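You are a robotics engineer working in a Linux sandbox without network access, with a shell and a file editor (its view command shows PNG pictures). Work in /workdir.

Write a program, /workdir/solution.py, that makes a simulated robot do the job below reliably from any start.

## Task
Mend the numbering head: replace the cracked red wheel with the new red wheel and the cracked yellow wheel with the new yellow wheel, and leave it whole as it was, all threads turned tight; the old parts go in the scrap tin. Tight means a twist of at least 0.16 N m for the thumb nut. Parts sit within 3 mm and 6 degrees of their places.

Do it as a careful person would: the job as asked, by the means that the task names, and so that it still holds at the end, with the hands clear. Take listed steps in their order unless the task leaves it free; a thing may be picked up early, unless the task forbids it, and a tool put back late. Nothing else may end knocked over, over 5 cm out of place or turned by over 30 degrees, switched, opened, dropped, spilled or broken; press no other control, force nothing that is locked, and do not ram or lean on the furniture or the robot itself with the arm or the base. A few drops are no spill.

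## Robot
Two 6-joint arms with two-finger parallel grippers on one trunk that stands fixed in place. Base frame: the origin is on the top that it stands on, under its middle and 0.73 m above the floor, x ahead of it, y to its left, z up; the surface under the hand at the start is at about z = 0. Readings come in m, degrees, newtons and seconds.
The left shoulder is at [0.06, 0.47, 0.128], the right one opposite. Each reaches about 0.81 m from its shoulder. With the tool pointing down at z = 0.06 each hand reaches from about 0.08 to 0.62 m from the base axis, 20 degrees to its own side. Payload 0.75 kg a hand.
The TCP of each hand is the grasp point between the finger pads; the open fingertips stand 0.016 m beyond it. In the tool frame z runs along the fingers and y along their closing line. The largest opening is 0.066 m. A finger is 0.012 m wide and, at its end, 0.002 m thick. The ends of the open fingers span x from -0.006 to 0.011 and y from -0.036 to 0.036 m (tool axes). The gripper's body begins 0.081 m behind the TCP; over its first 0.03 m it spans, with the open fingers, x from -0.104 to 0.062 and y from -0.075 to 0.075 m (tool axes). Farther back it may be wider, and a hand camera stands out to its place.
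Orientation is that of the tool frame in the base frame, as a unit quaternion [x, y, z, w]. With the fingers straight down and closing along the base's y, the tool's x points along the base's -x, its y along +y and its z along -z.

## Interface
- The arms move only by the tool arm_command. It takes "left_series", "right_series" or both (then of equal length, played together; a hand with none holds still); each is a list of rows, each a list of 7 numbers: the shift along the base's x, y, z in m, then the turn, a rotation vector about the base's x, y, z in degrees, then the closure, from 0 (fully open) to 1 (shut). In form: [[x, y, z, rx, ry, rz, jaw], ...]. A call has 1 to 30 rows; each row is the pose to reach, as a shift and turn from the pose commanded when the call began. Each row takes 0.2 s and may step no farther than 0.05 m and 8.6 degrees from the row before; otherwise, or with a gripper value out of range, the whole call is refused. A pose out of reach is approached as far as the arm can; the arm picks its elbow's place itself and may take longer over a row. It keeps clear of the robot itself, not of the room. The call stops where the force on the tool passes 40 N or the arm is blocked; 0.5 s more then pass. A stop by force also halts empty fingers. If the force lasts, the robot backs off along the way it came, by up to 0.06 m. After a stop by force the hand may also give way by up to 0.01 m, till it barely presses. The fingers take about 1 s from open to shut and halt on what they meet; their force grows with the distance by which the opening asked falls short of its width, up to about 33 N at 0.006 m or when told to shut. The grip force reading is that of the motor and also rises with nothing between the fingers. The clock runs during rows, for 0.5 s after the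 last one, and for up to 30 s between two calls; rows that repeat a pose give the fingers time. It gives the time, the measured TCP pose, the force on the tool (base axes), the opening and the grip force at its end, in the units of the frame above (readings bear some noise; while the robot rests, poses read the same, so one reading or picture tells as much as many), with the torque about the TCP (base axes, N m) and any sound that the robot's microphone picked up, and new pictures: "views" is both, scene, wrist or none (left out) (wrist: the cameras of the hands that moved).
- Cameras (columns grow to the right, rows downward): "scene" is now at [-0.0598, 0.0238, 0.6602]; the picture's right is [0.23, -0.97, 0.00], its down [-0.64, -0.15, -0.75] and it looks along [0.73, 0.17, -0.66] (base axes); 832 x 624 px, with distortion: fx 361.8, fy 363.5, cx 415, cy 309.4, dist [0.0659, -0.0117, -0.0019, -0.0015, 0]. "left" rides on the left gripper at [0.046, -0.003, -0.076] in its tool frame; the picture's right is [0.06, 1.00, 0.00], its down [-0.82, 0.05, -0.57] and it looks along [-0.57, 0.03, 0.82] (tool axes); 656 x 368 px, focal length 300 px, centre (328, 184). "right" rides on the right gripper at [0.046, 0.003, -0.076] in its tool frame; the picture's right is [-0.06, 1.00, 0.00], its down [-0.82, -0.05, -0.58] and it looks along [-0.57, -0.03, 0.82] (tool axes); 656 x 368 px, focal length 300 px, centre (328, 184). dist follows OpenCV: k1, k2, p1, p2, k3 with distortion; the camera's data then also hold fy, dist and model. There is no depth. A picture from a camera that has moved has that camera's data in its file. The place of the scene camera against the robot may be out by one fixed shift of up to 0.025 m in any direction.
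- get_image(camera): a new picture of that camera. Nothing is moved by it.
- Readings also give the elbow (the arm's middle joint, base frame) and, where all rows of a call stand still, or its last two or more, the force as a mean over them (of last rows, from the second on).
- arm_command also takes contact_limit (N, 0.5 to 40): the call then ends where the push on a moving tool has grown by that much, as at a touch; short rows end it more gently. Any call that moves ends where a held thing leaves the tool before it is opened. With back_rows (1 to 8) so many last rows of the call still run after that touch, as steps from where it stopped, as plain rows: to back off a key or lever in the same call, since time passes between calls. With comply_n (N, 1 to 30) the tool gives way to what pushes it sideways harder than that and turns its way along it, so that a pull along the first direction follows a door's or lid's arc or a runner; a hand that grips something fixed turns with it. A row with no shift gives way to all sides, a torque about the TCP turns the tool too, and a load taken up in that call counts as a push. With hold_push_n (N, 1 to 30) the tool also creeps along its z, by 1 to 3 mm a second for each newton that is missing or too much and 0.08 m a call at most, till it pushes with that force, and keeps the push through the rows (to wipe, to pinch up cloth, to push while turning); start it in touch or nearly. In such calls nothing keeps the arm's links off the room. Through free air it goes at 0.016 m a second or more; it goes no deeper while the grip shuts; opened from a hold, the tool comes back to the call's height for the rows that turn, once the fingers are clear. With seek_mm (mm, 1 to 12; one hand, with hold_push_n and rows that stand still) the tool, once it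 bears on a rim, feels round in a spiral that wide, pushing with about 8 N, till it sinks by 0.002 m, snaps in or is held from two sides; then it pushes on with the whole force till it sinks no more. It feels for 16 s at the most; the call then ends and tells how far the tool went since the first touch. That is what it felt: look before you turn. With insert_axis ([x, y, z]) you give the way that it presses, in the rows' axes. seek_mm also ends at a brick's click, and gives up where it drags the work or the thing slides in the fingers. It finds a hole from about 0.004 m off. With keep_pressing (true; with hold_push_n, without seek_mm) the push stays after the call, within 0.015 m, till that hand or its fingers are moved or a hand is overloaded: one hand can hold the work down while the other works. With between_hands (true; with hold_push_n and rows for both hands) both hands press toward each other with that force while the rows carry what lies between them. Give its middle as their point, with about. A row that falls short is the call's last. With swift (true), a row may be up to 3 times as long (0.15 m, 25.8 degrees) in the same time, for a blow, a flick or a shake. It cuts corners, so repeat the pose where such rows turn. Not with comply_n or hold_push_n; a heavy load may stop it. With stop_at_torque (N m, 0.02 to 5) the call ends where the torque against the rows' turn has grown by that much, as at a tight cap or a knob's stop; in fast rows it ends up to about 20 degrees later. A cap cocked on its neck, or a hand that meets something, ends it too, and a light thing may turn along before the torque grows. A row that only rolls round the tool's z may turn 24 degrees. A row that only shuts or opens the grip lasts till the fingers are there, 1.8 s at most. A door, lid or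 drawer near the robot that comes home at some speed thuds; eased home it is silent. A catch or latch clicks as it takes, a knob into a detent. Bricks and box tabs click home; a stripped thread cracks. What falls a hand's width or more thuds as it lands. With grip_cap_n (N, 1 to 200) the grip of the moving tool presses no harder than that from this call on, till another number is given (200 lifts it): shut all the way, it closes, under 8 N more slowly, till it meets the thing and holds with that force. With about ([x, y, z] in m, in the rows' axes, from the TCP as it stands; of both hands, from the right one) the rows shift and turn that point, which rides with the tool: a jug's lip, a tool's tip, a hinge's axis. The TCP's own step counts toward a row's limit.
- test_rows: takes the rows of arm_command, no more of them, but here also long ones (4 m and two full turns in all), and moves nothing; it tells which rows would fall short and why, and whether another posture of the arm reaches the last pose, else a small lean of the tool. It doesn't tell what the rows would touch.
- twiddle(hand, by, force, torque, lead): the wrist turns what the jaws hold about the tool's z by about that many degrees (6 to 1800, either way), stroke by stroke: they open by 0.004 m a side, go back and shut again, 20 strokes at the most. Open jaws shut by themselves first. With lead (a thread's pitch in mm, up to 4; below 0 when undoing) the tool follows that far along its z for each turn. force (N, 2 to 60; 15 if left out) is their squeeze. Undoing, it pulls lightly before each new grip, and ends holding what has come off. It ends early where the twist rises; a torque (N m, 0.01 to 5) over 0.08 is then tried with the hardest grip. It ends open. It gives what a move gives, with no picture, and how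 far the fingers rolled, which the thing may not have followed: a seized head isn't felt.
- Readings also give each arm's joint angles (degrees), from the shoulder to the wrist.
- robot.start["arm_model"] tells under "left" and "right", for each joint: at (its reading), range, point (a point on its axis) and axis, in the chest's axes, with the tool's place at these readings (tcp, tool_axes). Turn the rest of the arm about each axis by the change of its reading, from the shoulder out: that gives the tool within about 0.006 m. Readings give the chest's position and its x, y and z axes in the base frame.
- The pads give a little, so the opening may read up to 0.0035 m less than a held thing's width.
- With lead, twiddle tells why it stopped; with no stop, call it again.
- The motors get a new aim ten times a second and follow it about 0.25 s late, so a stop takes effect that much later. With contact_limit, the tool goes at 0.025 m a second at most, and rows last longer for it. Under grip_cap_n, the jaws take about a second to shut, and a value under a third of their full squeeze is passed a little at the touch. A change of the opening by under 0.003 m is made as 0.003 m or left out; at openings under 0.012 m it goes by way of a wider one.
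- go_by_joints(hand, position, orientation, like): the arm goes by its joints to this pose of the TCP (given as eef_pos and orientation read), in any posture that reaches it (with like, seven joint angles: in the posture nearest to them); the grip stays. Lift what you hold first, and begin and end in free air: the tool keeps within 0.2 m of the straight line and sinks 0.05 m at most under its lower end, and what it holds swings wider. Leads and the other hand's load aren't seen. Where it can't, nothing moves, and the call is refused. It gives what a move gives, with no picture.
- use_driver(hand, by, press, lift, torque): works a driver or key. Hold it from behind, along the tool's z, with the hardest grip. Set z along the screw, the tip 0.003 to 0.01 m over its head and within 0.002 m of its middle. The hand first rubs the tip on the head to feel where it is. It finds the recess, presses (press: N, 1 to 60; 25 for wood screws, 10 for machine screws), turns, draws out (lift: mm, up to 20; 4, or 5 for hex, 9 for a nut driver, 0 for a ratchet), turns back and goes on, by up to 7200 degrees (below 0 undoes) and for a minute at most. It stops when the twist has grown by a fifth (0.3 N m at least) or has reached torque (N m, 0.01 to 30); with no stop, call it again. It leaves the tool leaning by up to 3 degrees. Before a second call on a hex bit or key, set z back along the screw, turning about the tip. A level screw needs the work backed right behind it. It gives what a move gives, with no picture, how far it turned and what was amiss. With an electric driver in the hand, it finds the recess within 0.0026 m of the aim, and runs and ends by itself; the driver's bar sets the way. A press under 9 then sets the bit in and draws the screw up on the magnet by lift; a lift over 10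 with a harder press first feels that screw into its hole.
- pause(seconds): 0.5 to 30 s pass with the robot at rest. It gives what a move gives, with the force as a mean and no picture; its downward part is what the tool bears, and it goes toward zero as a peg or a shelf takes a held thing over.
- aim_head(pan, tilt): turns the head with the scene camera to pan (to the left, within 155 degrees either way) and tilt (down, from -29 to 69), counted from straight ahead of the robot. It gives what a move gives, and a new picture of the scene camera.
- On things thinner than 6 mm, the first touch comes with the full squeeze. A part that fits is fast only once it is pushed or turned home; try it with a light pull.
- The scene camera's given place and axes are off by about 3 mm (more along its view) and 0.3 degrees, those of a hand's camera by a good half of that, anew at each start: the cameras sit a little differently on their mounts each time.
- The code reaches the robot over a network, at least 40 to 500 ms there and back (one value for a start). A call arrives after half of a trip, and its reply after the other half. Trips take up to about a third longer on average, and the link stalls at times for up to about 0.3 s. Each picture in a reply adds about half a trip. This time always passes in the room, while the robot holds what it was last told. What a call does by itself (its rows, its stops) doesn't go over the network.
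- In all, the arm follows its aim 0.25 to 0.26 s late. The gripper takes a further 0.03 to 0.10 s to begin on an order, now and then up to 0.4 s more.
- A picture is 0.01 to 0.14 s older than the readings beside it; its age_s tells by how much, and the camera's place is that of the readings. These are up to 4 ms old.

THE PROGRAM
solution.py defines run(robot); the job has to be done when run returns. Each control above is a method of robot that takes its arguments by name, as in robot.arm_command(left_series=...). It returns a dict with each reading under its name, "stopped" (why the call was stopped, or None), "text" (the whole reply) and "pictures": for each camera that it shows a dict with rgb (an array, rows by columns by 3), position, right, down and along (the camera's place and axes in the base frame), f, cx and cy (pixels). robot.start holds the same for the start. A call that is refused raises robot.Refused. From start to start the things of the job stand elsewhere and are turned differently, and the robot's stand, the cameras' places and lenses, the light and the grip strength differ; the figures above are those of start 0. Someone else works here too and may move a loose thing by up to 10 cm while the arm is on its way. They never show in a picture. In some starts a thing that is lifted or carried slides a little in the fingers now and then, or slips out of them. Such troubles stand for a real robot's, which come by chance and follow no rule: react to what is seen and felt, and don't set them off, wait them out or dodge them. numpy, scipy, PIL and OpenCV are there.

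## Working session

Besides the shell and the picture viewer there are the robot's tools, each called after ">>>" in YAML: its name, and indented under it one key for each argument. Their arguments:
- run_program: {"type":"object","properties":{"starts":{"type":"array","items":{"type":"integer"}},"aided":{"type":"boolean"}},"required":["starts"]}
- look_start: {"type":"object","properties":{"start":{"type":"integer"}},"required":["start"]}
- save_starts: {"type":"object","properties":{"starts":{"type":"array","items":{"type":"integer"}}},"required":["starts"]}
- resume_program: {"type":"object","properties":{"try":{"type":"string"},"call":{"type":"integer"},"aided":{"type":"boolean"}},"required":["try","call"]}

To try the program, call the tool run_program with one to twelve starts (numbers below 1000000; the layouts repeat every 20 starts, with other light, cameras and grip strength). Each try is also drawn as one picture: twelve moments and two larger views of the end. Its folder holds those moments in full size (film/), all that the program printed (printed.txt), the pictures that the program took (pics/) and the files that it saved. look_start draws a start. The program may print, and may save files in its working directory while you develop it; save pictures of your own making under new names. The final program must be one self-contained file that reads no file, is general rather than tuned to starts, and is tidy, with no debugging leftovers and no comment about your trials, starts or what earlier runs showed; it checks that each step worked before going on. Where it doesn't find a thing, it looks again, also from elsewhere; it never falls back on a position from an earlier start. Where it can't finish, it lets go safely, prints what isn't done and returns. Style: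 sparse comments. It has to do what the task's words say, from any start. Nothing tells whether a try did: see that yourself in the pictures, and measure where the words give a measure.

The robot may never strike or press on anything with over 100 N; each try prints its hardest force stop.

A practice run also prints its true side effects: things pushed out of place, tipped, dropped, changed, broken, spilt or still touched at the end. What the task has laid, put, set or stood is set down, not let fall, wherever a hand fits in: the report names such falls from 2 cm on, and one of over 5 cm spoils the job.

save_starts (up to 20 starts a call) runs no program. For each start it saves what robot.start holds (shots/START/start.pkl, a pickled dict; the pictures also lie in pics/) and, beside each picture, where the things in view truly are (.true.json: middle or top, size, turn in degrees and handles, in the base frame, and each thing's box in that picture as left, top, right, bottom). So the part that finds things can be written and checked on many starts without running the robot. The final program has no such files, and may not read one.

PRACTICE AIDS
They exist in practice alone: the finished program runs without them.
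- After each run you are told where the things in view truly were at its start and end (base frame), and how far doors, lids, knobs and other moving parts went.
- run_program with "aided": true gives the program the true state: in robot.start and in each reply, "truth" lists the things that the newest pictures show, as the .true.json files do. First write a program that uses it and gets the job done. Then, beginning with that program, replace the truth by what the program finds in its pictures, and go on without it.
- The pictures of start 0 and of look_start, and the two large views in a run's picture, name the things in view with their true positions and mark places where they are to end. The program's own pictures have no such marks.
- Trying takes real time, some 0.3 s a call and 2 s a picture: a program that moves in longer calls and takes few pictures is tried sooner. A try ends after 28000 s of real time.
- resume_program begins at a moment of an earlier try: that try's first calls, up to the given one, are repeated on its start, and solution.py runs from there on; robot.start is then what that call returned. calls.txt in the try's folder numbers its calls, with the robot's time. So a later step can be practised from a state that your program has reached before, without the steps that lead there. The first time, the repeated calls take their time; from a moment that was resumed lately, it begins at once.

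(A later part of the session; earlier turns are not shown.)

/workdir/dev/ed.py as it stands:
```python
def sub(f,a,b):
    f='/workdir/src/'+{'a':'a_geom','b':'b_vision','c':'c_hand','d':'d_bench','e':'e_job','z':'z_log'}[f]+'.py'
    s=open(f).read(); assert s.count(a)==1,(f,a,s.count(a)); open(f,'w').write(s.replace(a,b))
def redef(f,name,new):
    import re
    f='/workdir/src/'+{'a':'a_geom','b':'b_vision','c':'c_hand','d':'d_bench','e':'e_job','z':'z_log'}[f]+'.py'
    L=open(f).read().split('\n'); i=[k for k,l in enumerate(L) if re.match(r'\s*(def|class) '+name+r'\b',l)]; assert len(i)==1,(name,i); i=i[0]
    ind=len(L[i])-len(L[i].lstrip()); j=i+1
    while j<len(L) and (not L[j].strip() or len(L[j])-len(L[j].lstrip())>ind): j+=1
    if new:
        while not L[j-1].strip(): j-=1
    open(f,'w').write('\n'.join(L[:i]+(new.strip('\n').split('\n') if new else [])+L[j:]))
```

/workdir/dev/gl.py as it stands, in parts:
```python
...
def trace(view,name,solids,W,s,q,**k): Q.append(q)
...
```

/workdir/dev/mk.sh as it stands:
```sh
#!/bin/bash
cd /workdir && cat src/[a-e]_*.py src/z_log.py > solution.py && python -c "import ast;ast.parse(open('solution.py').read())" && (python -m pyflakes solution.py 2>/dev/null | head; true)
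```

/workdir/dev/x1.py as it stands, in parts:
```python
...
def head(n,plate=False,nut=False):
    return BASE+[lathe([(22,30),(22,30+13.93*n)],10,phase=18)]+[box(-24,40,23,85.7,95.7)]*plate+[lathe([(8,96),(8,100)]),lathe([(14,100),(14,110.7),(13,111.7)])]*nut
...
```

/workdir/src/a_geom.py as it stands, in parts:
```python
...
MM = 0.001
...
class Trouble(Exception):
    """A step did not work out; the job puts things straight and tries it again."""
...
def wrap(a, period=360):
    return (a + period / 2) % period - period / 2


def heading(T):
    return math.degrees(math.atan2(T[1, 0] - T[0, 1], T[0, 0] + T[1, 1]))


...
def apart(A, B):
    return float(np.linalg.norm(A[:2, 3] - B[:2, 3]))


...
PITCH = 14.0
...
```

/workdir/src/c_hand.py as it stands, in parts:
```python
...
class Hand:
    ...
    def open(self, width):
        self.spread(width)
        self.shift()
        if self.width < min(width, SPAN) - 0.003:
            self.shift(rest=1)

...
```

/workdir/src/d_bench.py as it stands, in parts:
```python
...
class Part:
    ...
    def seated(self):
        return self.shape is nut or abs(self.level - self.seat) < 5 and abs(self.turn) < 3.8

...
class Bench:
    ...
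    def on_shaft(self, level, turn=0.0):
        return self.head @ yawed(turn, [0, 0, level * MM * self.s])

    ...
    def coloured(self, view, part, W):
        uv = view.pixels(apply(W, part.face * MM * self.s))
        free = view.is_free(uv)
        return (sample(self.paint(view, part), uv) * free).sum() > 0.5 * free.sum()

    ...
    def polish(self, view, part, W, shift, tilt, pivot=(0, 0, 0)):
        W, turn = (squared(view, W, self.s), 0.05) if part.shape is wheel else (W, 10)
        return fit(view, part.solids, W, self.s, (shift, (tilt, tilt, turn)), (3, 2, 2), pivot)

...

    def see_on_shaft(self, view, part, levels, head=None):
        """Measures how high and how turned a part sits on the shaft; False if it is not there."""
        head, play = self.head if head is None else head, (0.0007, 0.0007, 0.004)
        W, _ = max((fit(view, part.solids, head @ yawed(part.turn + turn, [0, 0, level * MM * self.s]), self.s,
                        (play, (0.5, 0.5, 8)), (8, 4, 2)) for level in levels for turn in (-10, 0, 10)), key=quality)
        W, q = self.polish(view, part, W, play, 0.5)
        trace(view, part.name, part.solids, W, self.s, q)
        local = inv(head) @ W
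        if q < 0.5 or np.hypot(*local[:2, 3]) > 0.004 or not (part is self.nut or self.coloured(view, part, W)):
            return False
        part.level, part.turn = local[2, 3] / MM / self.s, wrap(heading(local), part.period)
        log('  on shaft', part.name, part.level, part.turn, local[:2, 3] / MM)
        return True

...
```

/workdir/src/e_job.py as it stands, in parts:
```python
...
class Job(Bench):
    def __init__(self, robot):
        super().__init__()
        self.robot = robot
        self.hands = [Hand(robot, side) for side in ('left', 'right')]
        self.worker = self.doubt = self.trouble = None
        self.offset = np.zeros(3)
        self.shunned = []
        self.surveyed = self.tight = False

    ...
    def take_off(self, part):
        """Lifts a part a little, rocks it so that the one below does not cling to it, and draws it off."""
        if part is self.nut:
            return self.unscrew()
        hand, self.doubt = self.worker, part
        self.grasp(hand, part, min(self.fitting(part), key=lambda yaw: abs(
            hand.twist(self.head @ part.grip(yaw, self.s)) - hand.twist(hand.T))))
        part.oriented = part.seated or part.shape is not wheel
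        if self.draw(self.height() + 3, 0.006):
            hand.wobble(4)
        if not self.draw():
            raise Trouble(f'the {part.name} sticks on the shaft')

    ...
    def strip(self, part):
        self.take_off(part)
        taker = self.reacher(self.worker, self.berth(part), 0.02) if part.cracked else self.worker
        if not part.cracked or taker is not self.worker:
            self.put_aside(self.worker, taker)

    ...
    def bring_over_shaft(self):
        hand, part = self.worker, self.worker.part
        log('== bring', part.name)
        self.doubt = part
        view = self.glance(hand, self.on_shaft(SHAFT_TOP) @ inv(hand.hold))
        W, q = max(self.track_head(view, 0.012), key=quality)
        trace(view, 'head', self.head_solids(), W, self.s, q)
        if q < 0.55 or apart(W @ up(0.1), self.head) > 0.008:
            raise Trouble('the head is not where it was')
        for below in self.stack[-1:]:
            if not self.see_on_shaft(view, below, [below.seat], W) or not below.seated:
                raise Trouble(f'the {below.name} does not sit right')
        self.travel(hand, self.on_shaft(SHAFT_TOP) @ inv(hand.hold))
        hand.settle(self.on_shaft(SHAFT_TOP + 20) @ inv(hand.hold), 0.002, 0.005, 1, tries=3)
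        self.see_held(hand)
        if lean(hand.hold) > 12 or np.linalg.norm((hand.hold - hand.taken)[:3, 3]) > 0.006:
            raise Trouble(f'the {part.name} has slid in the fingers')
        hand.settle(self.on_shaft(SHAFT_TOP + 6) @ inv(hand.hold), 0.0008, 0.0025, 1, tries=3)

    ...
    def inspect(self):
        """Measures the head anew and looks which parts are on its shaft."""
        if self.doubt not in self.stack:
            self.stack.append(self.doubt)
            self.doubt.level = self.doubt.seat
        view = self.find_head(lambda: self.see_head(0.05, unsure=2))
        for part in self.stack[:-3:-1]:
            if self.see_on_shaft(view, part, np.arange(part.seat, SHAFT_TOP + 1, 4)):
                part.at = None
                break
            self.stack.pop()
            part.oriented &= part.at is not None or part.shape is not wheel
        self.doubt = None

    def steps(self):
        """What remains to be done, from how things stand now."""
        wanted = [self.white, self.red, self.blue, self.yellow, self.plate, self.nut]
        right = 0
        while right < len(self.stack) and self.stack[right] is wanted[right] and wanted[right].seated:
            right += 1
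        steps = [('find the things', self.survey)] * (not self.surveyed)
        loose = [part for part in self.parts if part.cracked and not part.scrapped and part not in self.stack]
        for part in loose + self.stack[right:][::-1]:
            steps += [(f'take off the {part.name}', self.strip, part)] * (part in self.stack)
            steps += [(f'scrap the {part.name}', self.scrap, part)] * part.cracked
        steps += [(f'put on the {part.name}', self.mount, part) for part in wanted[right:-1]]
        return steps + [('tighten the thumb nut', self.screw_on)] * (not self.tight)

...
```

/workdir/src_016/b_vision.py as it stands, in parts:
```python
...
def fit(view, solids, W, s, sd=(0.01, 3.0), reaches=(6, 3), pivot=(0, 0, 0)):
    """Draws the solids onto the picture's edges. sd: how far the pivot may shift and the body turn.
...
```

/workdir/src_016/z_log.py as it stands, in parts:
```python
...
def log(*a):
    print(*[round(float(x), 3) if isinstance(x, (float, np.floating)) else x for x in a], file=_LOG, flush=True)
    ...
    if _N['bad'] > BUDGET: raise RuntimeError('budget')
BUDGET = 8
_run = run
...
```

```bash
cd /workdir && cat > /tmp/p3.py <<'EOF'
exec(open('dev/ed.py').read())
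redef('d','see_on_shaft','''
    def see_on_shaft(self, view, part, levels):
        """Measures how high and how turned a part sits on the shaft; False if it is not there."""
        play = 0.0007, 0.0007, 0.004
        W, _ = max((fit(view, part.solids, self.on_shaft(level, part.turn + turn), self.s, (play, (0.5, 0.5, 8)), (8, 4, 2))
                    for level in levels for turn in (-10, 0, 10)), key=quality)
        W, q = self.polish(view, part, W, play, 0.5)
        trace(view, part.name, part.solids, W, self.s, q)
        if q < 0.48 or apart(W, self.head) > 0.004 or not (part is self.nut or self.coloured(view, part, W)):
            return False
        part.level = (W[2, 3] - self.head[2, 3]) / MM / self.s
        part.turn = wrap(heading(W) - heading(self.head), part.period)
        log('  on shaft', part.name, part.level, part.turn, apart(W, self.head) / MM)
        return True
''')
sub('d',"abs(self.level - self.seat) < 5 and","abs(self.level - self.seat) < PITCH / 2 and")
sub('e','''        for below in self.stack[-1:]:
            if not self.see_on_shaft(view, below, [below.seat], W) or not below.seated:
                raise Trouble(f'the {below.name} does not sit right')
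''','')
sub('e',"self.surveyed = self.tight = False","self.surveyed = self.inspected = self.tight = False")
sub('e','''        self.take_off(part)
        taker''','''        self.take_off(part)
        self.inspected = False
        taker''')
sub('e','''part.shape is not wheel
        self.doubt = None
''','''part.shape is not wheel
        self.inspected, self.doubt = True, None
''')
sub('e',"        if self.doubt not in self.stack:\n","        if self.doubt and self.doubt not in self.stack:\n")
sub('e','''        steps += [(f'put on the''','''        steps += [('check the stripped head', self.inspect)] * (not self.inspected)
        steps += [(f'put on the''')
sub('z',"BUDGET = 8","BUDGET = 10")
EOF
python /tmp/p3.py && dev/mk.sh
```

```text
(no output)
```

>>> run_program:
  starts: [0,2,7,10,12,13,14,15,17,18,19,26]
  aided: true

```text
start 0: the program ran to its end; ended at 697 s after 541 calls; force stops 0; side effects: none; picture: runs/020_start0/film.png
truly, at the start (base frame, m): white wheel middle [0.35, 0.026, 0.047], turned -95.0 degrees; red wheel middle [0.379, 0.148, 0.018], turned -86.0 degrees; blue wheel middle [0.35, 0.026, 0.073], turned -95.0 degrees; yellow wheel middle [0.493, 0.319, 0.018], turned 40.0 degrees; end plate middle [0.35, 0.019, 0.098], turned -95.0 degrees; thumb nut middle [0.35, 0.026, 0.111], turned -95.0 degrees; cracked red wheel middle [0.35, 0.026, 0.06], turned -95.0 degrees; cracked yellow wheel middle [0.35, 0.026, 0.086], turned -95.0 degrees; scrap tin top [0.386, -0.185, 0.015], turned -95.0 degrees; scrap tin middle [0.386, -0.185, 0.022], turned -95.0 degrees; service block middle [0.35, 0.026, 0.063], turned -95.0 degrees; grey baize board middle [0.35, 0.026, 0.005], turned -95.0 degrees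; leaflet middle [0.594, -0.156, 0.131], turned -91.0 degrees; sleeve heat sealer bar middle [0.628, 0.228, 0.096], turned to -0.0 degrees (shut 0.0, open 24.0); sleeve heat sealer middle [0.617, 0.229, 0.038], turned -95.0 degrees; library seal press lever middle [0.339, 0.484, 0.132], turned to -0.0 degrees (shut 0.0, open 26.0)
truly, at the end (base frame, m): white wheel middle [0.351, 0.025, 0.047], turned -94.0 degrees; red wheel middle [0.351, 0.025, 0.06], turned -94.0 degrees; blue wheel middle [0.351, 0.025, 0.073], turned -95.0 degrees; yellow wheel middle [0.351, 0.025, 0.086], turned -95.0 degrees; end plate middle [0.351, 0.018, 0.098], turned -95.0 degrees; thumb nut middle [0.351, 0.025, 0.111], turned -174.0 degrees; cracked red wheel middle [0.39, -0.156, 0.022], turned -148.0 degrees; cracked yellow wheel middle [0.387, -0.204, 0.022], turned 31.0 degrees; scrap tin top [0.387, -0.186, 0.015], turned -95.0 degrees; library seal press lever middle [0.339, 0.484, 0.132], turned to -0.0 degrees (shut 0.0, open 26.0); library seal press seal die middle [0.366, 0.482, 0.058], slid to -0.0 (shut 0.0, open 0.016); library seal press middle [0.366, 0.482, 0.05], turned -95.0 degrees; numbering press knob middle [0.26, -0.663, 0.075], turned to -0.0 degrees (shut 0.0, open 18.0); hole punch lever middle [0.361, 0.673, 0.075], turned to -0.0 degrees (shut 0.0, open 20.0); postage printer print key middle [0.543, -0.477, 0.13], slid to -0.0 (shut 0.0, open 0.003); numbering press middle [0.263, -0.664, 0.043], turned -95.0 degrees
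truly, parts that move: sleeve heat sealer bar turns from 0 (shut) to 24 (open) degrees: -0 at the start, -0 to -0 on the way, -0 at the end; library seal press lever turns from 0 (shut) to 26 (open) degrees: -0 at the start, -0 to -0 on the way, -0 at the end; library seal press seal die slides from 0 (shut) to 16 (open) mm: -0 at the start, -0 to -0 on the way, -0 at the end; postage printer print key slides from 0 (shut) to 3 (open) mm: -0 at the start, -0 to -0 on the way, -0 at the end; coin counting bank zero key slides from 0 (shut) to 3 (open) mm: -0 at the start, -0 to -0 on the way, -0 at the end; numbering press knob turns from 0 (shut) to 18 (open) degrees: -0 at the start, -0 to -0 on the way, -0 at the end; hole punch lever turns from 0 (shut) to 20 (open) degrees: -0 at the start, -0 to -0 on the way, -0 at the end

start 2: the program ran to its end; ended at 889 s after 614 calls; force stops 0; side effects: none; picture: runs/020_start2/film.png
truly, at the start (base frame, m): white wheel middle [0.325, 0.067, 0.04], turned -85.0 degrees; red wheel middle [0.299, 0.217, 0.012], turned -121.0 degrees; blue wheel middle [0.325, 0.067, 0.065], turned -85.0 degrees; yellow wheel middle [0.304, 0.402, 0.011], turned -169.0 degrees; end plate middle [0.326, 0.06, 0.089], turned -85.0 degrees; thumb nut middle [0.325, 0.067, 0.102], turned -85.0 degrees; cracked red wheel middle [0.325, 0.067, 0.053], turned -85.0 degrees; cracked yellow wheel middle [0.325, 0.067, 0.078], turned -85.0 degrees; scrap tin top [0.397, -0.126, 0.01], turned -85.0 degrees; numbering press knob middle [0.356, -0.628, 0.069], turned to -0.0 degrees (shut 0.0, open 18.0); service block middle [0.325, 0.067, 0.055], turned -85.0 degrees; postage printer print key middle [0.603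, -0.395, 0.124], slid to -0.0 (shut 0.0, open 0.003); grey baize board middle [0.325, 0.067, 0.0], turned -85.0 degrees; numbering press middle [0.36, -0.627, 0.037], turned -85.0 degrees; postage printer middle [0.615, -0.394, 0.057], turned -85.0 degrees; sleeve heat sealer bar middle [0.564, 0.314, 0.091], turned to -0.0 degrees (shut 0.0, open 24.0)
truly, at the end (base frame, m): white wheel middle [0.325, 0.067, 0.04], turned -86.0 degrees; red wheel middle [0.325, 0.067, 0.053], turned -86.0 degrees; blue wheel middle [0.325, 0.067, 0.065], turned -86.0 degrees; yellow wheel middle [0.325, 0.067, 0.078], turned -86.0 degrees; end plate middle [0.326, 0.06, 0.089], turned -86.0 degrees; thumb nut middle [0.325, 0.067, 0.102], turned 27.0 degrees; cracked red wheel middle [0.395, -0.102, 0.016], turned -139.0 degrees; cracked yellow wheel middle [0.401, -0.153, 0.016], turned -103.0 degrees; scrap tin top [0.398, -0.127, 0.01], turned -85.0 degrees; library seal press lever middle [0.249, 0.529, 0.127], turned to -0.0 degrees (shut 0.0, open 26.0); library seal press seal die middle [0.276, 0.53, 0.053], slid to -0.0 (shut 0.0, open 0.016); library seal press middle [0.276, 0.53, 0.044], turned -88.0 degrees; numbering press knob middle [0.356, -0.628, 0.069], turned to -0.0 degrees (shut 0.0, open 18.0); coin counting bank zero key middle [0.466, 0.592, 0.074], slid to -0.0 (shut 0.0, open 0.003); hole punch lever middle [0.222, 0.706, 0.069], turned to -0.0 degrees (shut 0.0, open 20.0); numbering press middle [0.36, -0.627, 0.037], turned -85.0 degrees
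truly, parts that move: numbering press knob turns from 0 (shut) to 18 (open) degrees: -0 at the start, -0 to -0 on the way, -0 at the end; postage printer print key slides from 0 (shut) to 3 (open) mm: -0 at the start, -0 to -0 on the way, -0 at the end; sleeve heat sealer bar turns from 0 (shut) to 24 (open) degrees: -0 at the start, -0 to -0 on the way, -0 at the end; library seal press lever turns from 0 (shut) to 26 (open) degrees: -0 at the start, -0 to -0 on the way, -0 at the end; library seal press seal die slides from 0 (shut) to 16 (open) mm: -0 at the start, -0 to -0 on the way, -0 at the end; coin counting bank zero key slides from 0 (shut) to 3 (open) mm: -0 at the start, -0 to -0 on the way, -0 at the end; hole punch lever turns from 0 (shut) to 20 (open) degrees: -0 at the start, -0 to -0 on the way, -0 at the end

start 7: the program ran to its end; ended at 764 s after 587 calls; force stops 0; side effects: none; picture: runs/020_start7/film.png
truly, at the start (base frame, m): white wheel middle [0.353, 0.197, 0.041], turned -91.0 degrees; red wheel middle [0.398, 0.333, 0.014], turned -65.0 degrees; blue wheel middle [0.353, 0.197, 0.067], turned -91.0 degrees; yellow wheel middle [0.327, 0.508, 0.014], turned -42.0 degrees; end plate middle [0.353, 0.19, 0.091], turned -91.0 degrees; thumb nut middle [0.353, 0.197, 0.104], turned -91.0 degrees; cracked red wheel middle [0.353, 0.197, 0.054], turned -91.0 degrees; cracked yellow wheel middle [0.353, 0.197, 0.08], turned -91.0 degrees; scrap tin top [0.4, 0.001, 0.011], turned -91.0 degrees; scrap tin middle [0.4, 0.001, 0.018], turned -91.0 degrees; service block middle [0.353, 0.197, 0.057], turned -91.0 degrees; grey baize board middle [0.353, 0.197, 0.002], turned -91.0 degrees; leaflet middle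 [0.612, 0.066, 0.128], turned -89.0 degrees; library seal press lever middle [0.311, 0.653, 0.129], turned to -0.0 degrees (shut 0.0, open 26.0); sleeve heat sealer bar middle [0.617, 0.416, 0.092], turned to -0.0 degrees (shut 0.0, open 24.0); sleeve heat sealer middle [0.606, 0.417, 0.034], turned -91.0 degrees
truly, at the end (base frame, m): white wheel middle [0.344, 0.197, 0.041], turned -100.0 degrees; red wheel middle [0.344, 0.197, 0.054], turned -100.0 degrees; blue wheel middle [0.344, 0.197, 0.067], turned -100.0 degrees; yellow wheel middle [0.344, 0.197, 0.08], turned -99.0 degrees; end plate middle [0.343, 0.19, 0.091], turned -100.0 degrees; thumb nut middle [0.344, 0.197, 0.104], turned 35.0 degrees; cracked red wheel middle [0.403, 0.027, 0.018], turned -109.0 degrees; cracked yellow wheel middle [0.405, -0.025, 0.018], turned -72.0 degrees; scrap tin top [0.4, 0.0, 0.011], turned -91.0 degrees; numbering press knob middle [0.308, -0.497, 0.071], turned to -0.0 degrees (shut 0.0, open 18.0); library seal press lever middle [0.311, 0.653, 0.129], turned to -0.0 degrees (shut 0.0, open 26.0); numbering press middle [0.311, -0.497, 0.039], turned -91.0 degrees; library seal press seal die middle [0.339, 0.653, 0.055], slid to -0.0 (shut 0.0, open 0.016); library seal press middle [0.339, 0.653, 0.046], turned -91.0 degrees; postage printer print key middle [0.578, -0.293, 0.126], slid to -0.0 (shut 0.0, open 0.003); service block middle [0.344, 0.197, 0.057], turned -100.0 degrees
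truly, parts that move: library seal press lever turns from 0 (shut) to 26 (open) degrees: -0 at the start, -0 to -0 on the way, -0 at the end; sleeve heat sealer bar turns from 0 (shut) to 24 (open) degrees: -0 at the start, -0 to -0 on the way, -0 at the end; library seal press seal die slides from 0 (shut) to 16 (open) mm: -0 at the start, -0 to -0 on the way, -0 at the end; numbering press knob turns from 0 (shut) to 18 (open) degrees: -0 at the start, -0 to -0 on the way, -0 at the end; postage printer print key slides from 0 (shut) to 3 (open) mm: -0 at the start, -0 to -0 on the way, -0 at the end; hole punch lever turns from 0 (shut) to 20 (open) degrees: -0 at the start, -0 to -0 on the way, -0 at the end

start 10: the program ran to its end; ended at 992 s after 634 calls; force stops 0; side effects: none; picture: runs/020_start10/film.png
truly, at the start (base frame, m): white wheel middle [0.307, 0.072, 0.041], turned -87.0 degrees; red wheel middle [0.327, 0.188, 0.012], turned -106.0 degrees; blue wheel middle [0.307, 0.072, 0.067], turned -87.0 degrees; yellow wheel middle [0.345, 0.4, 0.012], turned -107.0 degrees; end plate middle [0.307, 0.064, 0.091], turned -87.0 degrees; thumb nut middle [0.307, 0.072, 0.104], turned -87.0 degrees; cracked red wheel middle [0.307, 0.072, 0.054], turned -87.0 degrees; cracked yellow wheel middle [0.307, 0.072, 0.08], turned -87.0 degrees; scrap tin top [0.371, -0.134, 0.01], turned -87.0 degrees; postage printer print key middle [0.565, -0.401, 0.124], slid to -0.0 (shut 0.0, open 0.003); numbering press knob middle [0.309, -0.624, 0.069], turned to -0.0 degrees (shut 0.0, open 18.0); service block middle [0.307, 0.072, 0.057], turned -87.0 degrees; grey baize board middle [0.307, 0.072, 0.0], turned -87.0 degrees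; postage printer middle [0.578, -0.401, 0.057], turned -87.0 degrees; numbering press middle [0.313, -0.623, 0.037], turned -87.0 degrees; postcard bundle middle [0.612, -0.625, 0.049], turned -106.0 degrees
truly, at the end (base frame, m): white wheel middle [0.308, 0.073, 0.041], turned -84.0 degrees; red wheel middle [0.308, 0.073, 0.054], turned -84.0 degrees; blue wheel middle [0.308, 0.073, 0.067], turned -86.0 degrees; yellow wheel middle [0.308, 0.073, 0.08], turned -86.0 degrees; end plate middle [0.309, 0.065, 0.091], turned -86.0 degrees; thumb nut middle [0.308, 0.073, 0.104], turned -150.0 degrees; cracked red wheel middle [0.371, -0.104, 0.017], turned -179.0 degrees; cracked yellow wheel middle [0.372, -0.164, 0.017], turned -177.0 degrees; scrap tin top [0.371, -0.134, 0.01], turned -87.0 degrees; library seal press lever middle [0.236, 0.528, 0.127], turned to -0.0 degrees (shut 0.0, open 26.0); library seal press seal die middle [0.263, 0.528, 0.053], slid to -0.0 (shut 0.0, open 0.016); numbering press knob middle [0.309, -0.624, 0.069], turned to -0.0 degrees (shut 0.0, open 18.0); library seal press middle [0.263, 0.528, 0.044], turned -89.0 degrees; coin counting bank zero key middle [0.47, 0.59, 0.074], slid to -0.0 (shut 0.0, open 0.003); numbering press middle [0.313, -0.623, 0.037], turned -87.0 degrees; hole punch lever middle [0.231, 0.714, 0.069], turned to -0.0 degrees (shut 0.0, open 20.0)
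truly, parts that move: postage printer print key slides from 0 (shut) to 3 (open) mm: -0 at the start, -0 to -0 on the way, -0 at the end; numbering press knob turns from 0 (shut) to 18 (open) degrees: -0 at the start, -0 to -0 on the way, -0 at the end; library seal press lever turns from 0 (shut) to 26 (open) degrees: -0 at the start, -0 to -0 on the way, -0 at the end; library seal press seal die slides from 0 (shut) to 16 (open) mm: -0 at the start, -0 to -0 on the way, -0 at the end; coin counting bank zero key slides from 0 (shut) to 3 (open) mm: -0 at the start, -0 to -0 on the way, -0 at the end; hole punch lever turns from 0 (shut) to 20 (open) degrees: -0 at the start, -0 to -0 on the way, -0 at the end; sleeve heat sealer bar turns from 0 (shut) to 24 (open) degrees: -0 at the start, -0 to -0 on the way, -0 at the end

start 12: the program ran to its end; ended at 677 s after 588 calls; force stops 0; side effects: none; picture: runs/020_start12/film.png
truly, at the start (base frame, m): white wheel middle [0.336, 0.127, 0.046], turned -92.0 degrees; red wheel middle [0.364, 0.254, 0.016], turned -92.0 degrees; blue wheel middle [0.336, 0.127, 0.074], turned -92.0 degrees; yellow wheel middle [0.368, 0.46, 0.013], turned -14.0 degrees; end plate middle [0.336, 0.119, 0.1], turned -92.0 degrees; thumb nut middle [0.336, 0.127, 0.113], turned -92.0 degrees; cracked red wheel middle [0.336, 0.127, 0.06], turned -92.0 degrees; cracked yellow wheel middle [0.336, 0.127, 0.088], turned -92.0 degrees; scrap tin top [0.382, -0.071, 0.014], turned -92.0 degrees; scrap tin middle [0.382, -0.071, 0.021], turned -92.0 degrees; sleeve heat sealer bar middle [0.605, 0.34, 0.094], turned to -0.0 degrees (shut 0.0, open 24.0); leaflet middle [0.584, -0.034, 0.134], turned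 -92.0 degrees; sleeve heat sealer middle [0.594, 0.341, 0.036], turned -92.0 degrees; library seal press lever middle [0.305, 0.584, 0.13], turned to -0.0 degrees (shut 0.0, open 26.0); service block middle [0.336, 0.127, 0.063], turned -92.0 degrees; grey baize board middle [0.336, 0.127, 0.003], turned -92.0 degrees
truly, at the end (base frame, m): white wheel middle [0.335, 0.126, 0.046], turned -94.0 degrees; red wheel middle [0.335, 0.126, 0.06], turned -94.0 degrees; blue wheel middle [0.335, 0.126, 0.074], turned -94.0 degrees; yellow wheel middle [0.335, 0.126, 0.088], turned -94.0 degrees; end plate middle [0.335, 0.119, 0.1], turned -95.0 degrees; thumb nut middle [0.335, 0.126, 0.113], turned -172.0 degrees; cracked red wheel middle [0.385, -0.034, 0.021], turned -74.0 degrees; cracked yellow wheel middle [0.379, -0.095, 0.021], turned 142.0 degrees; scrap tin top [0.382, -0.071, 0.014], turned -92.0 degrees; library seal press lever middle [0.305, 0.584, 0.13], turned to -0.0 degrees (shut 0.0, open 26.0); numbering press knob middle [0.276, -0.566, 0.073], turned to -0.0 degrees (shut 0.0, open 18.0); library seal press seal die middle [0.332, 0.583, 0.056], slid to -0.0 (shut 0.0, open 0.016); numbering press middle [0.279, -0.566, 0.041], turned -92.0 degrees; library seal press middle [0.332, 0.583, 0.048], turned -92.0 degrees; postage printer print key middle [0.551, -0.368, 0.128], slid to -0.0 (shut 0.0, open 0.003); coin counting bank zero key middle [0.545, 0.628, 0.078], slid to -0.0 (shut 0.0, open 0.003)
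truly, parts that move: sleeve heat sealer bar turns from 0 (shut) to 24 (open) degrees: -0 at the start, -0 to -0 on the way, -0 at the end; library seal press lever turns from 0 (shut) to 26 (open) degrees: -0 at the start, -0 to -0 on the way, -0 at the end; library seal press seal die slides from 0 (shut) to 16 (open) mm: -0 at the start, -0 to -0 on the way, -0 at the end; postage printer print key slides from 0 (shut) to 3 (open) mm: -0 at the start, -0 to -0 on the way, -0 at the end; coin counting bank zero key slides from 0 (shut) to 3 (open) mm: -0 at the start, -0 to -0 on the way, -0 at the end; hole punch lever turns from 0 (shut) to 20 (open) degrees: -0 at the start, -0 to -0 on the way, -0 at the end; numbering press knob turns from 0 (shut) to 18 (open) degrees: -0 at the start, -0 to -0 on the way, -0 at the end

start 13: the program ran to its end; ended at 966 s after 635 calls; force stops 0; side effects: none; picture: runs/020_start13/film.png
truly, at the start (base frame, m): white wheel middle [0.317, 0.157, 0.042], turned -88.0 degrees; red wheel middle [0.393, 0.311, 0.014], turned -150.0 degrees; blue wheel middle [0.317, 0.157, 0.069], turned -88.0 degrees; yellow wheel middle [0.357, 0.49, 0.011], turned 141.0 degrees; end plate middle [0.317, 0.15, 0.093], turned -88.0 degrees; thumb nut middle [0.317, 0.157, 0.106], turned -88.0 degrees; cracked red wheel middle [0.317, 0.157, 0.055], turned -88.0 degrees; cracked yellow wheel middle [0.317, 0.157, 0.082], turned -88.0 degrees; scrap tin top [0.376, -0.035, 0.011], turned -88.0 degrees; scrap tin middle [0.376, -0.035, 0.018], turned -88.0 degrees; service block middle [0.317, 0.157, 0.058], turned -88.0 degrees; grey baize board middle [0.317, 0.157, 0.002], turned -88.0 degrees; leaflet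 middle [0.563, 0.024, 0.121], turned -88.0 degrees; sleeve heat sealer bar middle [0.568, 0.392, 0.093], turned to -0.0 degrees (shut 0.0, open 24.0); library seal press lever middle [0.249, 0.61, 0.129], turned to -0.0 degrees (shut 0.0, open 26.0); sleeve heat sealer middle [0.557, 0.392, 0.034], turned -88.0 degrees
truly, at the end (base frame, m): white wheel middle [0.316, 0.157, 0.042], turned -88.0 degrees; red wheel middle [0.316, 0.157, 0.055], turned -90.0 degrees; blue wheel middle [0.316, 0.157, 0.069], turned -90.0 degrees; yellow wheel middle [0.316, 0.157, 0.082], turned -90.0 degrees; end plate middle [0.316, 0.149, 0.093], turned -90.0 degrees; thumb nut middle [0.316, 0.157, 0.106], turned 149.0 degrees; cracked red wheel middle [0.375, -0.01, 0.018], turned -70.0 degrees; cracked yellow wheel middle [0.379, -0.066, 0.018], turned -177.0 degrees; scrap tin top [0.376, -0.035, 0.011], turned -88.0 degrees; library seal press lever middle [0.249, 0.61, 0.129], turned to -0.0 degrees (shut 0.0, open 26.0); numbering press knob middle [0.314, -0.538, 0.071], turned to -0.0 degrees (shut 0.0, open 18.0); library seal press seal die middle [0.276, 0.611, 0.055], slid to -0.0 (shut 0.0, open 0.016); numbering press middle [0.317, -0.538, 0.039], turned -88.0 degrees; library seal press middle [0.276, 0.611, 0.046], turned -88.0 degrees; sleeve heat sealer bar middle [0.568, 0.392, 0.093], turned to -0.0 degrees (shut 0.0, open 24.0); postage printer print key middle [0.572, -0.318, 0.126], slid to -0.0 (shut 0.0, open 0.003)
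truly, parts that move: sleeve heat sealer bar turns from 0 (shut) to 24 (open) degrees: -0 at the start, -0 to -0 on the way, -0 at the end; library seal press lever turns from 0 (shut) to 26 (open) degrees: -0 at the start, -0 to -0 on the way, -0 at the end; library seal press seal die slides from 0 (shut) to 16 (open) mm: -0 at the start, -0 to -0 on the way, -0 at the end; numbering press knob turns from 0 (shut) to 18 (open) degrees: -0 at the start, -0 to -0 on the way, -0 at the end; coin counting bank zero key slides from 0 (shut) to 3 (open) mm: -0 at the start, -0 to -0 on the way, -0 at the end; postage printer print key slides from 0 (shut) to 3 (open) mm: -0 at the start, -0 to -0 on the way, -0 at the end

start 14: the program ran to its end; ended at 688 s after 553 calls; force stops 0; side effects: none; picture: runs/020_start14/film.png
truly, at the start (base frame, m): white wheel middle [0.31, 0.087, 0.042], turned -86.0 degrees; red wheel middle [0.3, 0.263, 0.013], turned -105.0 degrees; blue wheel middle [0.31, 0.087, 0.069], turned -86.0 degrees; yellow wheel middle [0.36, 0.373, 0.013], turned 104.0 degrees; end plate middle [0.31, 0.079, 0.093], turned -86.0 degrees; thumb nut middle [0.31, 0.087, 0.106], turned -86.0 degrees; cracked red wheel middle [0.31, 0.087, 0.055], turned -86.0 degrees; cracked yellow wheel middle [0.31, 0.087, 0.082], turned -86.0 degrees; scrap tin top [0.374, -0.112, 0.01], turned -86.0 degrees; postage printer print key middle [0.578, -0.381, 0.125], slid to -0.0 (shut 0.0, open 0.003); numbering press knob middle [0.327, -0.609, 0.069], turned to -0.0 degrees (shut 0.0, open 18.0); service block middle [0.31, 0.087, 0.058], turned -86.0 degrees; grey baize board middle [0.31, 0.087, 0.0], turned -86.0 degrees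; numbering press middle [0.33, -0.608, 0.037], turned -86.0 degrees; postage printer middle [0.59, -0.38, 0.057], turned -86.0 degrees; postcard bundle middle [0.629, -0.603, 0.049], turned -105.0 degrees
truly, at the end (base frame, m): white wheel middle [0.31, 0.087, 0.042], turned -86.0 degrees; red wheel middle [0.31, 0.087, 0.055], turned -86.0 degrees; blue wheel middle [0.31, 0.086, 0.069], turned -86.0 degrees; yellow wheel middle [0.31, 0.086, 0.082], turned -86.0 degrees; end plate middle [0.311, 0.078, 0.093], turned -86.0 degrees; thumb nut middle [0.31, 0.087, 0.107], turned -135.0 degrees; cracked red wheel middle [0.376, -0.099, 0.017], turned -176.0 degrees; cracked yellow wheel middle [0.375, -0.147, 0.017], turned -104.0 degrees; scrap tin top [0.375, -0.112, 0.01], turned -86.0 degrees; library seal press lever middle [0.228, 0.537, 0.127], turned to -0.0 degrees (shut 0.0, open 26.0); library seal press seal die middle [0.255, 0.539, 0.053], slid to -0.0 (shut 0.0, open 0.016); numbering press knob middle [0.327, -0.609, 0.069], turned to -0.0 degrees (shut 0.0, open 18.0); library seal press middle [0.255, 0.539, 0.044], turned -86.0 degrees; coin counting bank zero key middle [0.462, 0.608, 0.074], slid to -0.0 (shut 0.0, open 0.003); numbering press middle [0.33, -0.608, 0.037], turned -86.0 degrees; hole punch lever middle [0.22, 0.727, 0.069], turned to -0.0 degrees (shut 0.0, open 20.0)
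truly, parts that move: postage printer print key slides from 0 (shut) to 3 (open) mm: -0 at the start, -0 to -0 on the way, -0 at the end; numbering press knob turns from 0 (shut) to 18 (open) degrees: -0 at the start, -0 to -0 on the way, -0 at the end; library seal press lever turns from 0 (shut) to 26 (open) degrees: -0 at the start, -0 to -0 on the way, -0 at the end; library seal press seal die slides from 0 (shut) to 16 (open) mm: -0 at the start, -0 to -0 on the way, -0 at the end; coin counting bank zero key slides from 0 (shut) to 3 (open) mm: -0 at the start, -0 to -0 on the way, -0 at the end; hole punch lever turns from 0 (shut) to 20 (open) degrees: -0 at the start, -0 to -0 on the way, -0 at the end; sleeve heat sealer bar turns from 0 (shut) to 24 (open) degrees: -0 at the start, -0 to -0 on the way, -0 at the end

start 15: the program ran to its end; ended at 654 s after 566 calls; force stops 0; side effects: none; picture: runs/020_start15/film.png
truly, at the start (base frame, m): white wheel middle [0.317, 0.171, 0.036], turned -89.0 degrees; red wheel middle [0.373, 0.278, 0.008], turned 26.0 degrees; blue wheel middle [0.317, 0.171, 0.063], turned -89.0 degrees; yellow wheel middle [0.437, 0.427, 0.008], turned -167.0 degrees; end plate middle [0.317, 0.163, 0.087], turned -89.0 degrees; thumb nut middle [0.317, 0.171, 0.1], turned -89.0 degrees; cracked red wheel middle [0.317, 0.171, 0.049], turned -89.0 degrees; cracked yellow wheel middle [0.317, 0.171, 0.076], turned -89.0 degrees; scrap tin top [0.371, -0.028, 0.006], turned -89.0 degrees; numbering press knob middle [0.297, -0.525, 0.065], turned to -0.0 degrees (shut 0.0, open 18.0); numbering press middle [0.3, -0.525, 0.033], turned -89.0 degrees; postage printer print key middle [0.56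, -0.311, 0.12], slid to -0.0 (shut 0.0, open 0.003); postcard bundle middle [0.599, -0.535, 0.045], turned -108.0 degrees; postcard bundle middle [0.588, -0.525, 0.023], turned -82.0 degrees; postcard bundle middle [0.593, -0.53, 0.001], turned -99.0 degrees; postage printer middle [0.572, -0.311, 0.053], turned -89.0 degrees
truly, at the end (base frame, m): white wheel middle [0.316, 0.171, 0.036], turned -90.0 degrees; red wheel middle [0.316, 0.171, 0.049], turned -90.0 degrees; blue wheel middle [0.316, 0.171, 0.063], turned -90.0 degrees; yellow wheel middle [0.316, 0.171, 0.076], turned -90.0 degrees; end plate middle [0.316, 0.163, 0.087], turned -91.0 degrees; thumb nut middle [0.316, 0.171, 0.1], turned 115.0 degrees; cracked red wheel middle [0.37, -0.002, 0.012], turned -71.0 degrees; cracked yellow wheel middle [0.373, -0.056, 0.012], turned -108.0 degrees; scrap tin top [0.371, -0.028, 0.006], turned -89.0 degrees; numbering press knob middle [0.297, -0.525, 0.065], turned to -0.0 degrees (shut 0.0, open 18.0); library seal press lever middle [0.259, 0.625, 0.123], turned to -0.0 degrees (shut 0.0, open 26.0); library seal press seal die middle [0.287, 0.625, 0.049], slid to -0.0 (shut 0.0, open 0.016); numbering press middle [0.3, -0.525, 0.033], turned -89.0 degrees; library seal press middle [0.287, 0.625, 0.04], turned -89.0 degrees; sleeve heat sealer bar middle [0.573, 0.399, 0.086], turned to -0.0 degrees (shut 0.0, open 24.0); postage printer print key middle [0.56, -0.311, 0.12], slid to -0.0 (shut 0.0, open 0.003)
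truly, parts that move: numbering press knob turns from 0 (shut) to 18 (open) degrees: -0 at the start, -0 to -0 on the way, -0 at the end; postage printer print key slides from 0 (shut) to 3 (open) mm: -0 at the start, -0 to -0 on the way, -0 at the end; library seal press lever turns from 0 (shut) to 26 (open) degrees: -0 at the start, -0 to -0 on the way, -0 at the end; library seal press seal die slides from 0 (shut) to 16 (open) mm: -0 at the start, -0 to -0 on the way, -0 at the end; sleeve heat sealer bar turns from 0 (shut) to 24 (open) degrees: -0 at the start, -0 to -0 on the way, -0 at the end; coin counting bank zero key slides from 0 (shut) to 3 (open) mm: -0 at the start, -0 to -0 on the way, -0 at the end

start 17: the program ran to its end; ended at 1019 s after 911 calls; force stops 0; side effects: none; picture: runs/020_start17/film.png
truly, at the start (base frame, m): white wheel middle [0.322, 0.069, 0.041], turned -88.0 degrees; red wheel middle [0.389, 0.271, 0.012], turned 78.0 degrees; blue wheel middle [0.322, 0.069, 0.067], turned -88.0 degrees; yellow wheel middle [0.363, 0.341, 0.012], turned -10.0 degrees; end plate middle [0.322, 0.062, 0.092], turned -88.0 degrees; thumb nut middle [0.322, 0.069, 0.105], turned -88.0 degrees; cracked red wheel middle [0.322, 0.069, 0.054], turned -88.0 degrees; cracked yellow wheel middle [0.322, 0.069, 0.081], turned -88.0 degrees; scrap tin top [0.382, -0.139, 0.009], turned -88.0 degrees; postage printer print key middle [0.574, -0.408, 0.123], slid to -0.0 (shut 0.0, open 0.003); sleeve heat sealer bar middle [0.574, 0.303, 0.089], turned to -0.0 degrees (shut 0.0, open 24.0); numbering press knob middle [0.315, -0.626, 0.068], turned to -0.0 degrees (shut 0.0, open 18.0); sleeve heat sealer middle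 [0.563, 0.302, 0.031], turned -88.0 degrees; postage printer middle [0.586, -0.407, 0.056], turned -88.0 degrees; service block middle [0.322, 0.069, 0.057], turned -88.0 degrees; numbering press middle [0.319, -0.626, 0.036], turned -88.0 degrees
truly, at the end (base frame, m): white wheel middle [0.322, 0.069, 0.041], turned -89.0 degrees; red wheel middle [0.323, 0.069, 0.054], turned -87.0 degrees; blue wheel middle [0.322, 0.069, 0.067], turned -88.0 degrees; yellow wheel middle [0.322, 0.068, 0.081], turned -88.0 degrees; end plate middle [0.323, 0.061, 0.092], turned -88.0 degrees; thumb nut middle [0.322, 0.069, 0.105], turned 99.0 degrees; cracked red wheel middle [0.385, -0.117, 0.016], turned 108.0 degrees; cracked yellow wheel middle [0.39, -0.166, 0.016], turned 109.0 degrees; scrap tin top [0.382, -0.139, 0.009], turned -88.0 degrees; library seal press lever middle [0.256, 0.523, 0.126], turned to -0.0 degrees (shut 0.0, open 26.0); library seal press seal die middle [0.283, 0.524, 0.052], slid to -0.0 (shut 0.0, open 0.016); numbering press knob middle [0.315, -0.626, 0.068], turned to -0.0 degrees (shut 0.0, open 18.0); library seal press middle [0.283, 0.524, 0.043], turned -88.0 degrees; coin counting bank zero key middle [0.492, 0.585, 0.073], slid to -0.0 (shut 0.0, open 0.003); numbering press middle [0.319, -0.626, 0.036], turned -88.0 degrees; hole punch lever middle [0.254, 0.712, 0.068], turned to -0.0 degrees (shut 0.0, open 20.0)
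truly, parts that move: postage printer print key slides from 0 (shut) to 3 (open) mm: -0 at the start, -0 to -0 on the way, -0 at the end; sleeve heat sealer bar turns from 0 (shut) to 24 (open) degrees: -0 at the start, -0 to -0 on the way, -0 at the end; numbering press knob turns from 0 (shut) to 18 (open) degrees: -0 at the start, -0 to -0 on the way, -0 at the end; library seal press lever turns from 0 (shut) to 26 (open) degrees: -0 at the start, -0 to -0 on the way, -0 at the end; library seal press seal die slides from 0 (shut) to 16 (open) mm: -0 at the start, -0 to -0 on the way, -0 at the end; coin counting bank zero key slides from 0 (shut) to 3 (open) mm: -0 at the start, -0 to -0 on the way, -0 at the end; hole punch lever turns from 0 (shut) to 20 (open) degrees: -0 at the start, -0 to -0 on the way, -0 at the end

start 18: the program ran to its end; ended at 856 s after 763 calls; force stops 0; side effects: none; picture: runs/020_start18/film.png
truly, at the start (base frame, m): white wheel middle [0.305, 0.015, 0.046], turned -87.0 degrees; red wheel middle [0.378, 0.2, 0.017], turned 35.0 degrees; blue wheel middle [0.305, 0.015, 0.073], turned -87.0 degrees; yellow wheel middle [0.396, 0.33, 0.017], turned 26.0 degrees; end plate middle [0.306, 0.008, 0.098], turned -87.0 degrees; thumb nut middle [0.305, 0.015, 0.111], turned -87.0 degrees; cracked red wheel middle [0.305, 0.015, 0.06], turned -87.0 degrees; cracked yellow wheel middle [0.305, 0.015, 0.087], turned -87.0 degrees; scrap tin top [0.369, -0.185, 0.014], turned -87.0 degrees; postage printer print key middle [0.568, -0.456, 0.129], slid to -0.0 (shut 0.0, open 0.003); service block middle [0.305, 0.015, 0.063], turned -87.0 degrees; grey baize board middle [0.305, 0.015, 0.005],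 turned -87.0 degrees; postage printer middle [0.58, -0.455, 0.062], turned -87.0 degrees; numbering press knob middle [0.313, -0.68, 0.074], turned to -0.0 degrees (shut 0.0, open 18.0); sleeve heat sealer bar middle [0.552, 0.254, 0.096], turned to -0.0 degrees (shut 0.0, open 24.0); numbering press middle [0.317, -0.68, 0.042], turned -87.0 degrees
truly, at the end (base frame, m): white wheel middle [0.307, 0.014, 0.046], turned -87.0 degrees; red wheel middle [0.307, 0.013, 0.06], turned -88.0 degrees; blue wheel middle [0.307, 0.013, 0.073], turned -88.0 degrees; yellow wheel middle [0.307, 0.013, 0.087], turned -88.0 degrees; end plate middle [0.308, 0.006, 0.098], turned -88.0 degrees; thumb nut middle [0.307, 0.014, 0.111], turned 102.0 degrees; cracked red wheel middle [0.369, -0.164, 0.021], turned -177.0 degrees; cracked yellow wheel middle [0.373, -0.211, 0.021], turned 147.0 degrees; scrap tin top [0.369, -0.186, 0.014], turned -87.0 degrees; library seal press lever middle [0.23, 0.467, 0.132], turned to -0.0 degrees (shut 0.0, open 26.0); library seal press seal die middle [0.257, 0.468, 0.058], slid to -0.0 (shut 0.0, open 0.016); library seal press middle [0.257, 0.468, 0.049], turned -87.0 degrees; coin counting bank zero key middle [0.464, 0.535, 0.079], slid to -0.0 (shut 0.0, open 0.003); hole punch lever middle [0.224, 0.657, 0.074], turned to -0.0 degrees (shut 0.0, open 20.0); numbering press knob middle [0.313, -0.68, 0.074], turned to -0.0 degrees (shut 0.0, open 18.0); coin counting bank lid middle [0.538, 0.574, 0.104], turned to -0.0 degrees (shut 0.0, open 100.0)
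truly, parts that move: postage printer print key slides from 0 (shut) to 3 (open) mm: -0 at the start, -0 to -0 on the way, -0 at the end; numbering press knob turns from 0 (shut) to 18 (open) degrees: -0 at the start, -0 to -0 on the way, -0 at the end; sleeve heat sealer bar turns from 0 (shut) to 24 (open) degrees: -0 at the start, -0 to -0 on the way, -0 at the end; library seal press lever turns from 0 (shut) to 26 (open) degrees: -0 at the start, -0 to -0 on the way, -0 at the end; library seal press seal die slides from 0 (shut) to 16 (open) mm: -0 at the start, -0 to -0 on the way, -0 at the end; coin counting bank zero key slides from 0 (shut) to 3 (open) mm: -0 at the start, -0 to -0 on the way, -0 at the end; hole punch lever turns from 0 (shut) to 20 (open) degrees: -0 at the start, -0 to -0 on the way, -0 at the end; coin counting bank lid turns from 0 (shut) to 100 (open) degrees: -0 at the start, -0 to -0 on the way, -0 at the end

start 19: the program ran to its end; ended at 725 s after 528 calls; force stops 0; side effects: none; picture: runs/020_start19/film.png
truly, at the start (base frame, m): white wheel middle [0.354, 0.112, 0.04], turned -92.0 degrees; red wheel middle [0.477, 0.204, 0.011], turned 4.0 degrees; blue wheel middle [0.354, 0.112, 0.066], turned -92.0 degrees; yellow wheel middle [0.402, 0.431, 0.011], turned -72.0 degrees; end plate middle [0.354, 0.105, 0.09], turned -92.0 degrees; thumb nut middle [0.354, 0.112, 0.103], turned -92.0 degrees; cracked red wheel middle [0.354, 0.112, 0.053], turned -92.0 degrees; cracked yellow wheel middle [0.354, 0.112, 0.079], turned -92.0 degrees; scrap tin top [0.403, -0.091, 0.009], turned -92.0 degrees; scrap tin middle [0.403, -0.091, 0.015], turned -92.0 degrees; service block middle [0.354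, 0.112, 0.055], turned -92.0 degrees; grey baize board middle [0.354, 0.112, -0.001], turned -92.0 degrees; library seal press lever middle [0.316, 0.568, 0.126], turned to -0.0 degrees (shut 0.0, open 26.0); sleeve heat sealer bar middle [0.62, 0.33, 0.09], turned to -0.0 degrees (shut 0.0, open 24.0); library seal press seal die middle [0.343, 0.568, 0.052], slid to -0.0 (shut 0.0, open 0.016); sleeve heat sealer middle [0.609, 0.33, 0.031], turned -92.0 degrees
truly, at the end (base frame, m): white wheel middle [0.354, 0.112, 0.04], turned -92.0 degrees; red wheel middle [0.354, 0.112, 0.053], turned -94.0 degrees; blue wheel middle [0.354, 0.112, 0.066], turned -91.0 degrees; yellow wheel middle [0.354, 0.112, 0.079], turned -91.0 degrees; end plate middle [0.354, 0.105, 0.09], turned -92.0 degrees; thumb nut middle [0.354, 0.112, 0.103], turned 79.0 degrees; cracked red wheel middle [0.406, -0.069, 0.015], turned -111.0 degrees; cracked yellow wheel middle [0.406, -0.126, 0.015], turned -146.0 degrees; scrap tin top [0.403, -0.091, 0.009], turned -92.0 degrees; library seal press lever middle [0.316, 0.568, 0.126], turned to -0.0 degrees (shut 0.0, open 26.0); numbering press knob middle [0.305, -0.582, 0.068], turned to -0.0 degrees (shut 0.0, open 18.0); library seal press seal die middle [0.343, 0.568, 0.052], slid to -0.0 (shut 0.0, open 0.016); library seal press middle [0.343, 0.568, 0.043], turned -92.0 degrees; numbering press middle [0.309, -0.582, 0.036], turned -92.0 degrees; postage printer print key middle [0.577, -0.379, 0.124], slid to -0.0 (shut 0.0, open 0.003); coin counting bank zero key middle [0.555, 0.617, 0.073], slid to -0.0 (shut 0.0, open 0.003)
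truly, parts that move: library seal press lever turns from 0 (shut) to 26 (open) degrees: -0 at the start, -0 to -0 on the way, -0 at the end; sleeve heat sealer bar turns from 0 (shut) to 24 (open) degrees: -0 at the start, -0 to -0 on the way, -0 at the end; library seal press seal die slides from 0 (shut) to 16 (open) mm: -0 at the start, -0 to -0 on the way, -0 at the end; postage printer print key slides from 0 (shut) to 3 (open) mm: -0 at the start, -0 to -0 on the way, -0 at the end; hole punch lever turns from 0 (shut) to 20 (open) degrees: -0 at the start, -0 to -0 on the way, -0 at the end; coin counting bank zero key slides from 0 (shut) to 3 (open) mm: -0 at the start, -0 to -0 on the way, -0 at the end; numbering press knob turns from 0 (shut) to 18 (open) degrees: -0 at the start, -0 to -0 on the way, -0 at the end

start 26: the program ran to its end; ended at 640 s after 540 calls; force stops 0; side effects: none; picture: runs/020_start26/film.png
truly, at the start (base frame, m): white wheel middle [0.354, 0.194, 0.042], turned -91.0 degrees; red wheel middle [0.365, 0.329, 0.014], turned 49.0 degrees; blue wheel middle [0.354, 0.194, 0.068], turned -91.0 degrees; yellow wheel middle [0.358, 0.442, 0.014], turned 65.0 degrees; end plate middle [0.354, 0.187, 0.093], turned -91.0 degrees; thumb nut middle [0.354, 0.194, 0.106], turned -91.0 degrees; cracked red wheel middle [0.354, 0.194, 0.055], turned -91.0 degrees; cracked yellow wheel middle [0.354, 0.194, 0.081], turned -91.0 degrees; scrap tin top [0.406, -0.006, 0.011], turned -91.0 degrees; scrap tin middle [0.406, -0.006, 0.017], turned -91.0 degrees; library seal press lever middle [0.311, 0.65, 0.128], turned to -0.0 degrees (shut 0.0, open 26.0); service block middle [0.354, 0.194, 0.058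], turned -91.0 degrees; grey baize board middle [0.354, 0.194, 0.001], turned -91.0 degrees; library seal press seal die middle [0.338, 0.65, 0.054], slid to -0.0 (shut 0.0, open 0.016); sleeve heat sealer bar middle [0.617, 0.415, 0.091], turned to -0.0 degrees (shut 0.0, open 24.0); library seal press middle [0.338, 0.65, 0.045], turned -91.0 degrees
truly, at the end (base frame, m): white wheel middle [0.348, 0.193, 0.042], turned -98.0 degrees; red wheel middle [0.348, 0.193, 0.055], turned -98.0 degrees; blue wheel middle [0.348, 0.193, 0.068], turned -98.0 degrees; yellow wheel middle [0.348, 0.193, 0.081], turned -98.0 degrees; end plate middle [0.347, 0.186, 0.093], turned -98.0 degrees; thumb nut middle [0.348, 0.193, 0.106], turned -132.0 degrees; cracked red wheel middle [0.403, 0.021, 0.017], turned -73.0 degrees; cracked yellow wheel middle [0.403, -0.038, 0.017], turned -72.0 degrees; scrap tin top [0.406, -0.006, 0.011], turned -91.0 degrees; numbering press knob middle [0.313, -0.5, 0.07], turned to -0.0 degrees (shut 0.0, open 18.0); library seal press lever middle [0.305, 0.671, 0.128], turned to -0.0 degrees (shut 0.0, open 26.0); numbering press middle [0.316, -0.5, 0.038], turned -91.0 degrees; library seal press seal die middle [0.332, 0.667, 0.054], slid to 0.0 (shut 0.0, open 0.016); library seal press middle [0.332, 0.667, 0.045], turned -99.0 degrees; postage printer print key middle [0.582, -0.295, 0.125], slid to -0.0 (shut 0.0, open 0.003); service block middle [0.348, 0.193, 0.058], turned -98.0 degrees
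truly, parts that move: library seal press lever turns from 0 (shut) to 26 (open) degrees: -0 at the start, -0 to -0 on the way, -0 at the end; library seal press seal die slides from 0 (shut) to 16 (open) mm: -0 at the start, -0 to -0 on the way, 0 at the end; sleeve heat sealer bar turns from 0 (shut) to 24 (open) degrees: -0 at the start, -0 to -0 on the way, -0 at the end; postage printer print key slides from 0 (shut) to 3 (open) mm: -0 at the start, -0 to -0 on the way, -0 at the end; numbering press knob turns from 0 (shut) to 18 (open) degrees: -0 at the start, -0 to -0 on the way, -0 at the end; coin counting bank zero key slides from 0 (shut) to 3 (open) mm: -0 at the start, -0 to -0 on the way, -0 at the end; hole punch lever turns from 0 (shut) to 20 (open) degrees: -0 at the start, -0 to -0 on the way, -0 at the end; hole punch punch pin slides from 0 (shut) to 14 (open) mm: -0 at the start, -0 to -0 on the way, -0 at the end
```

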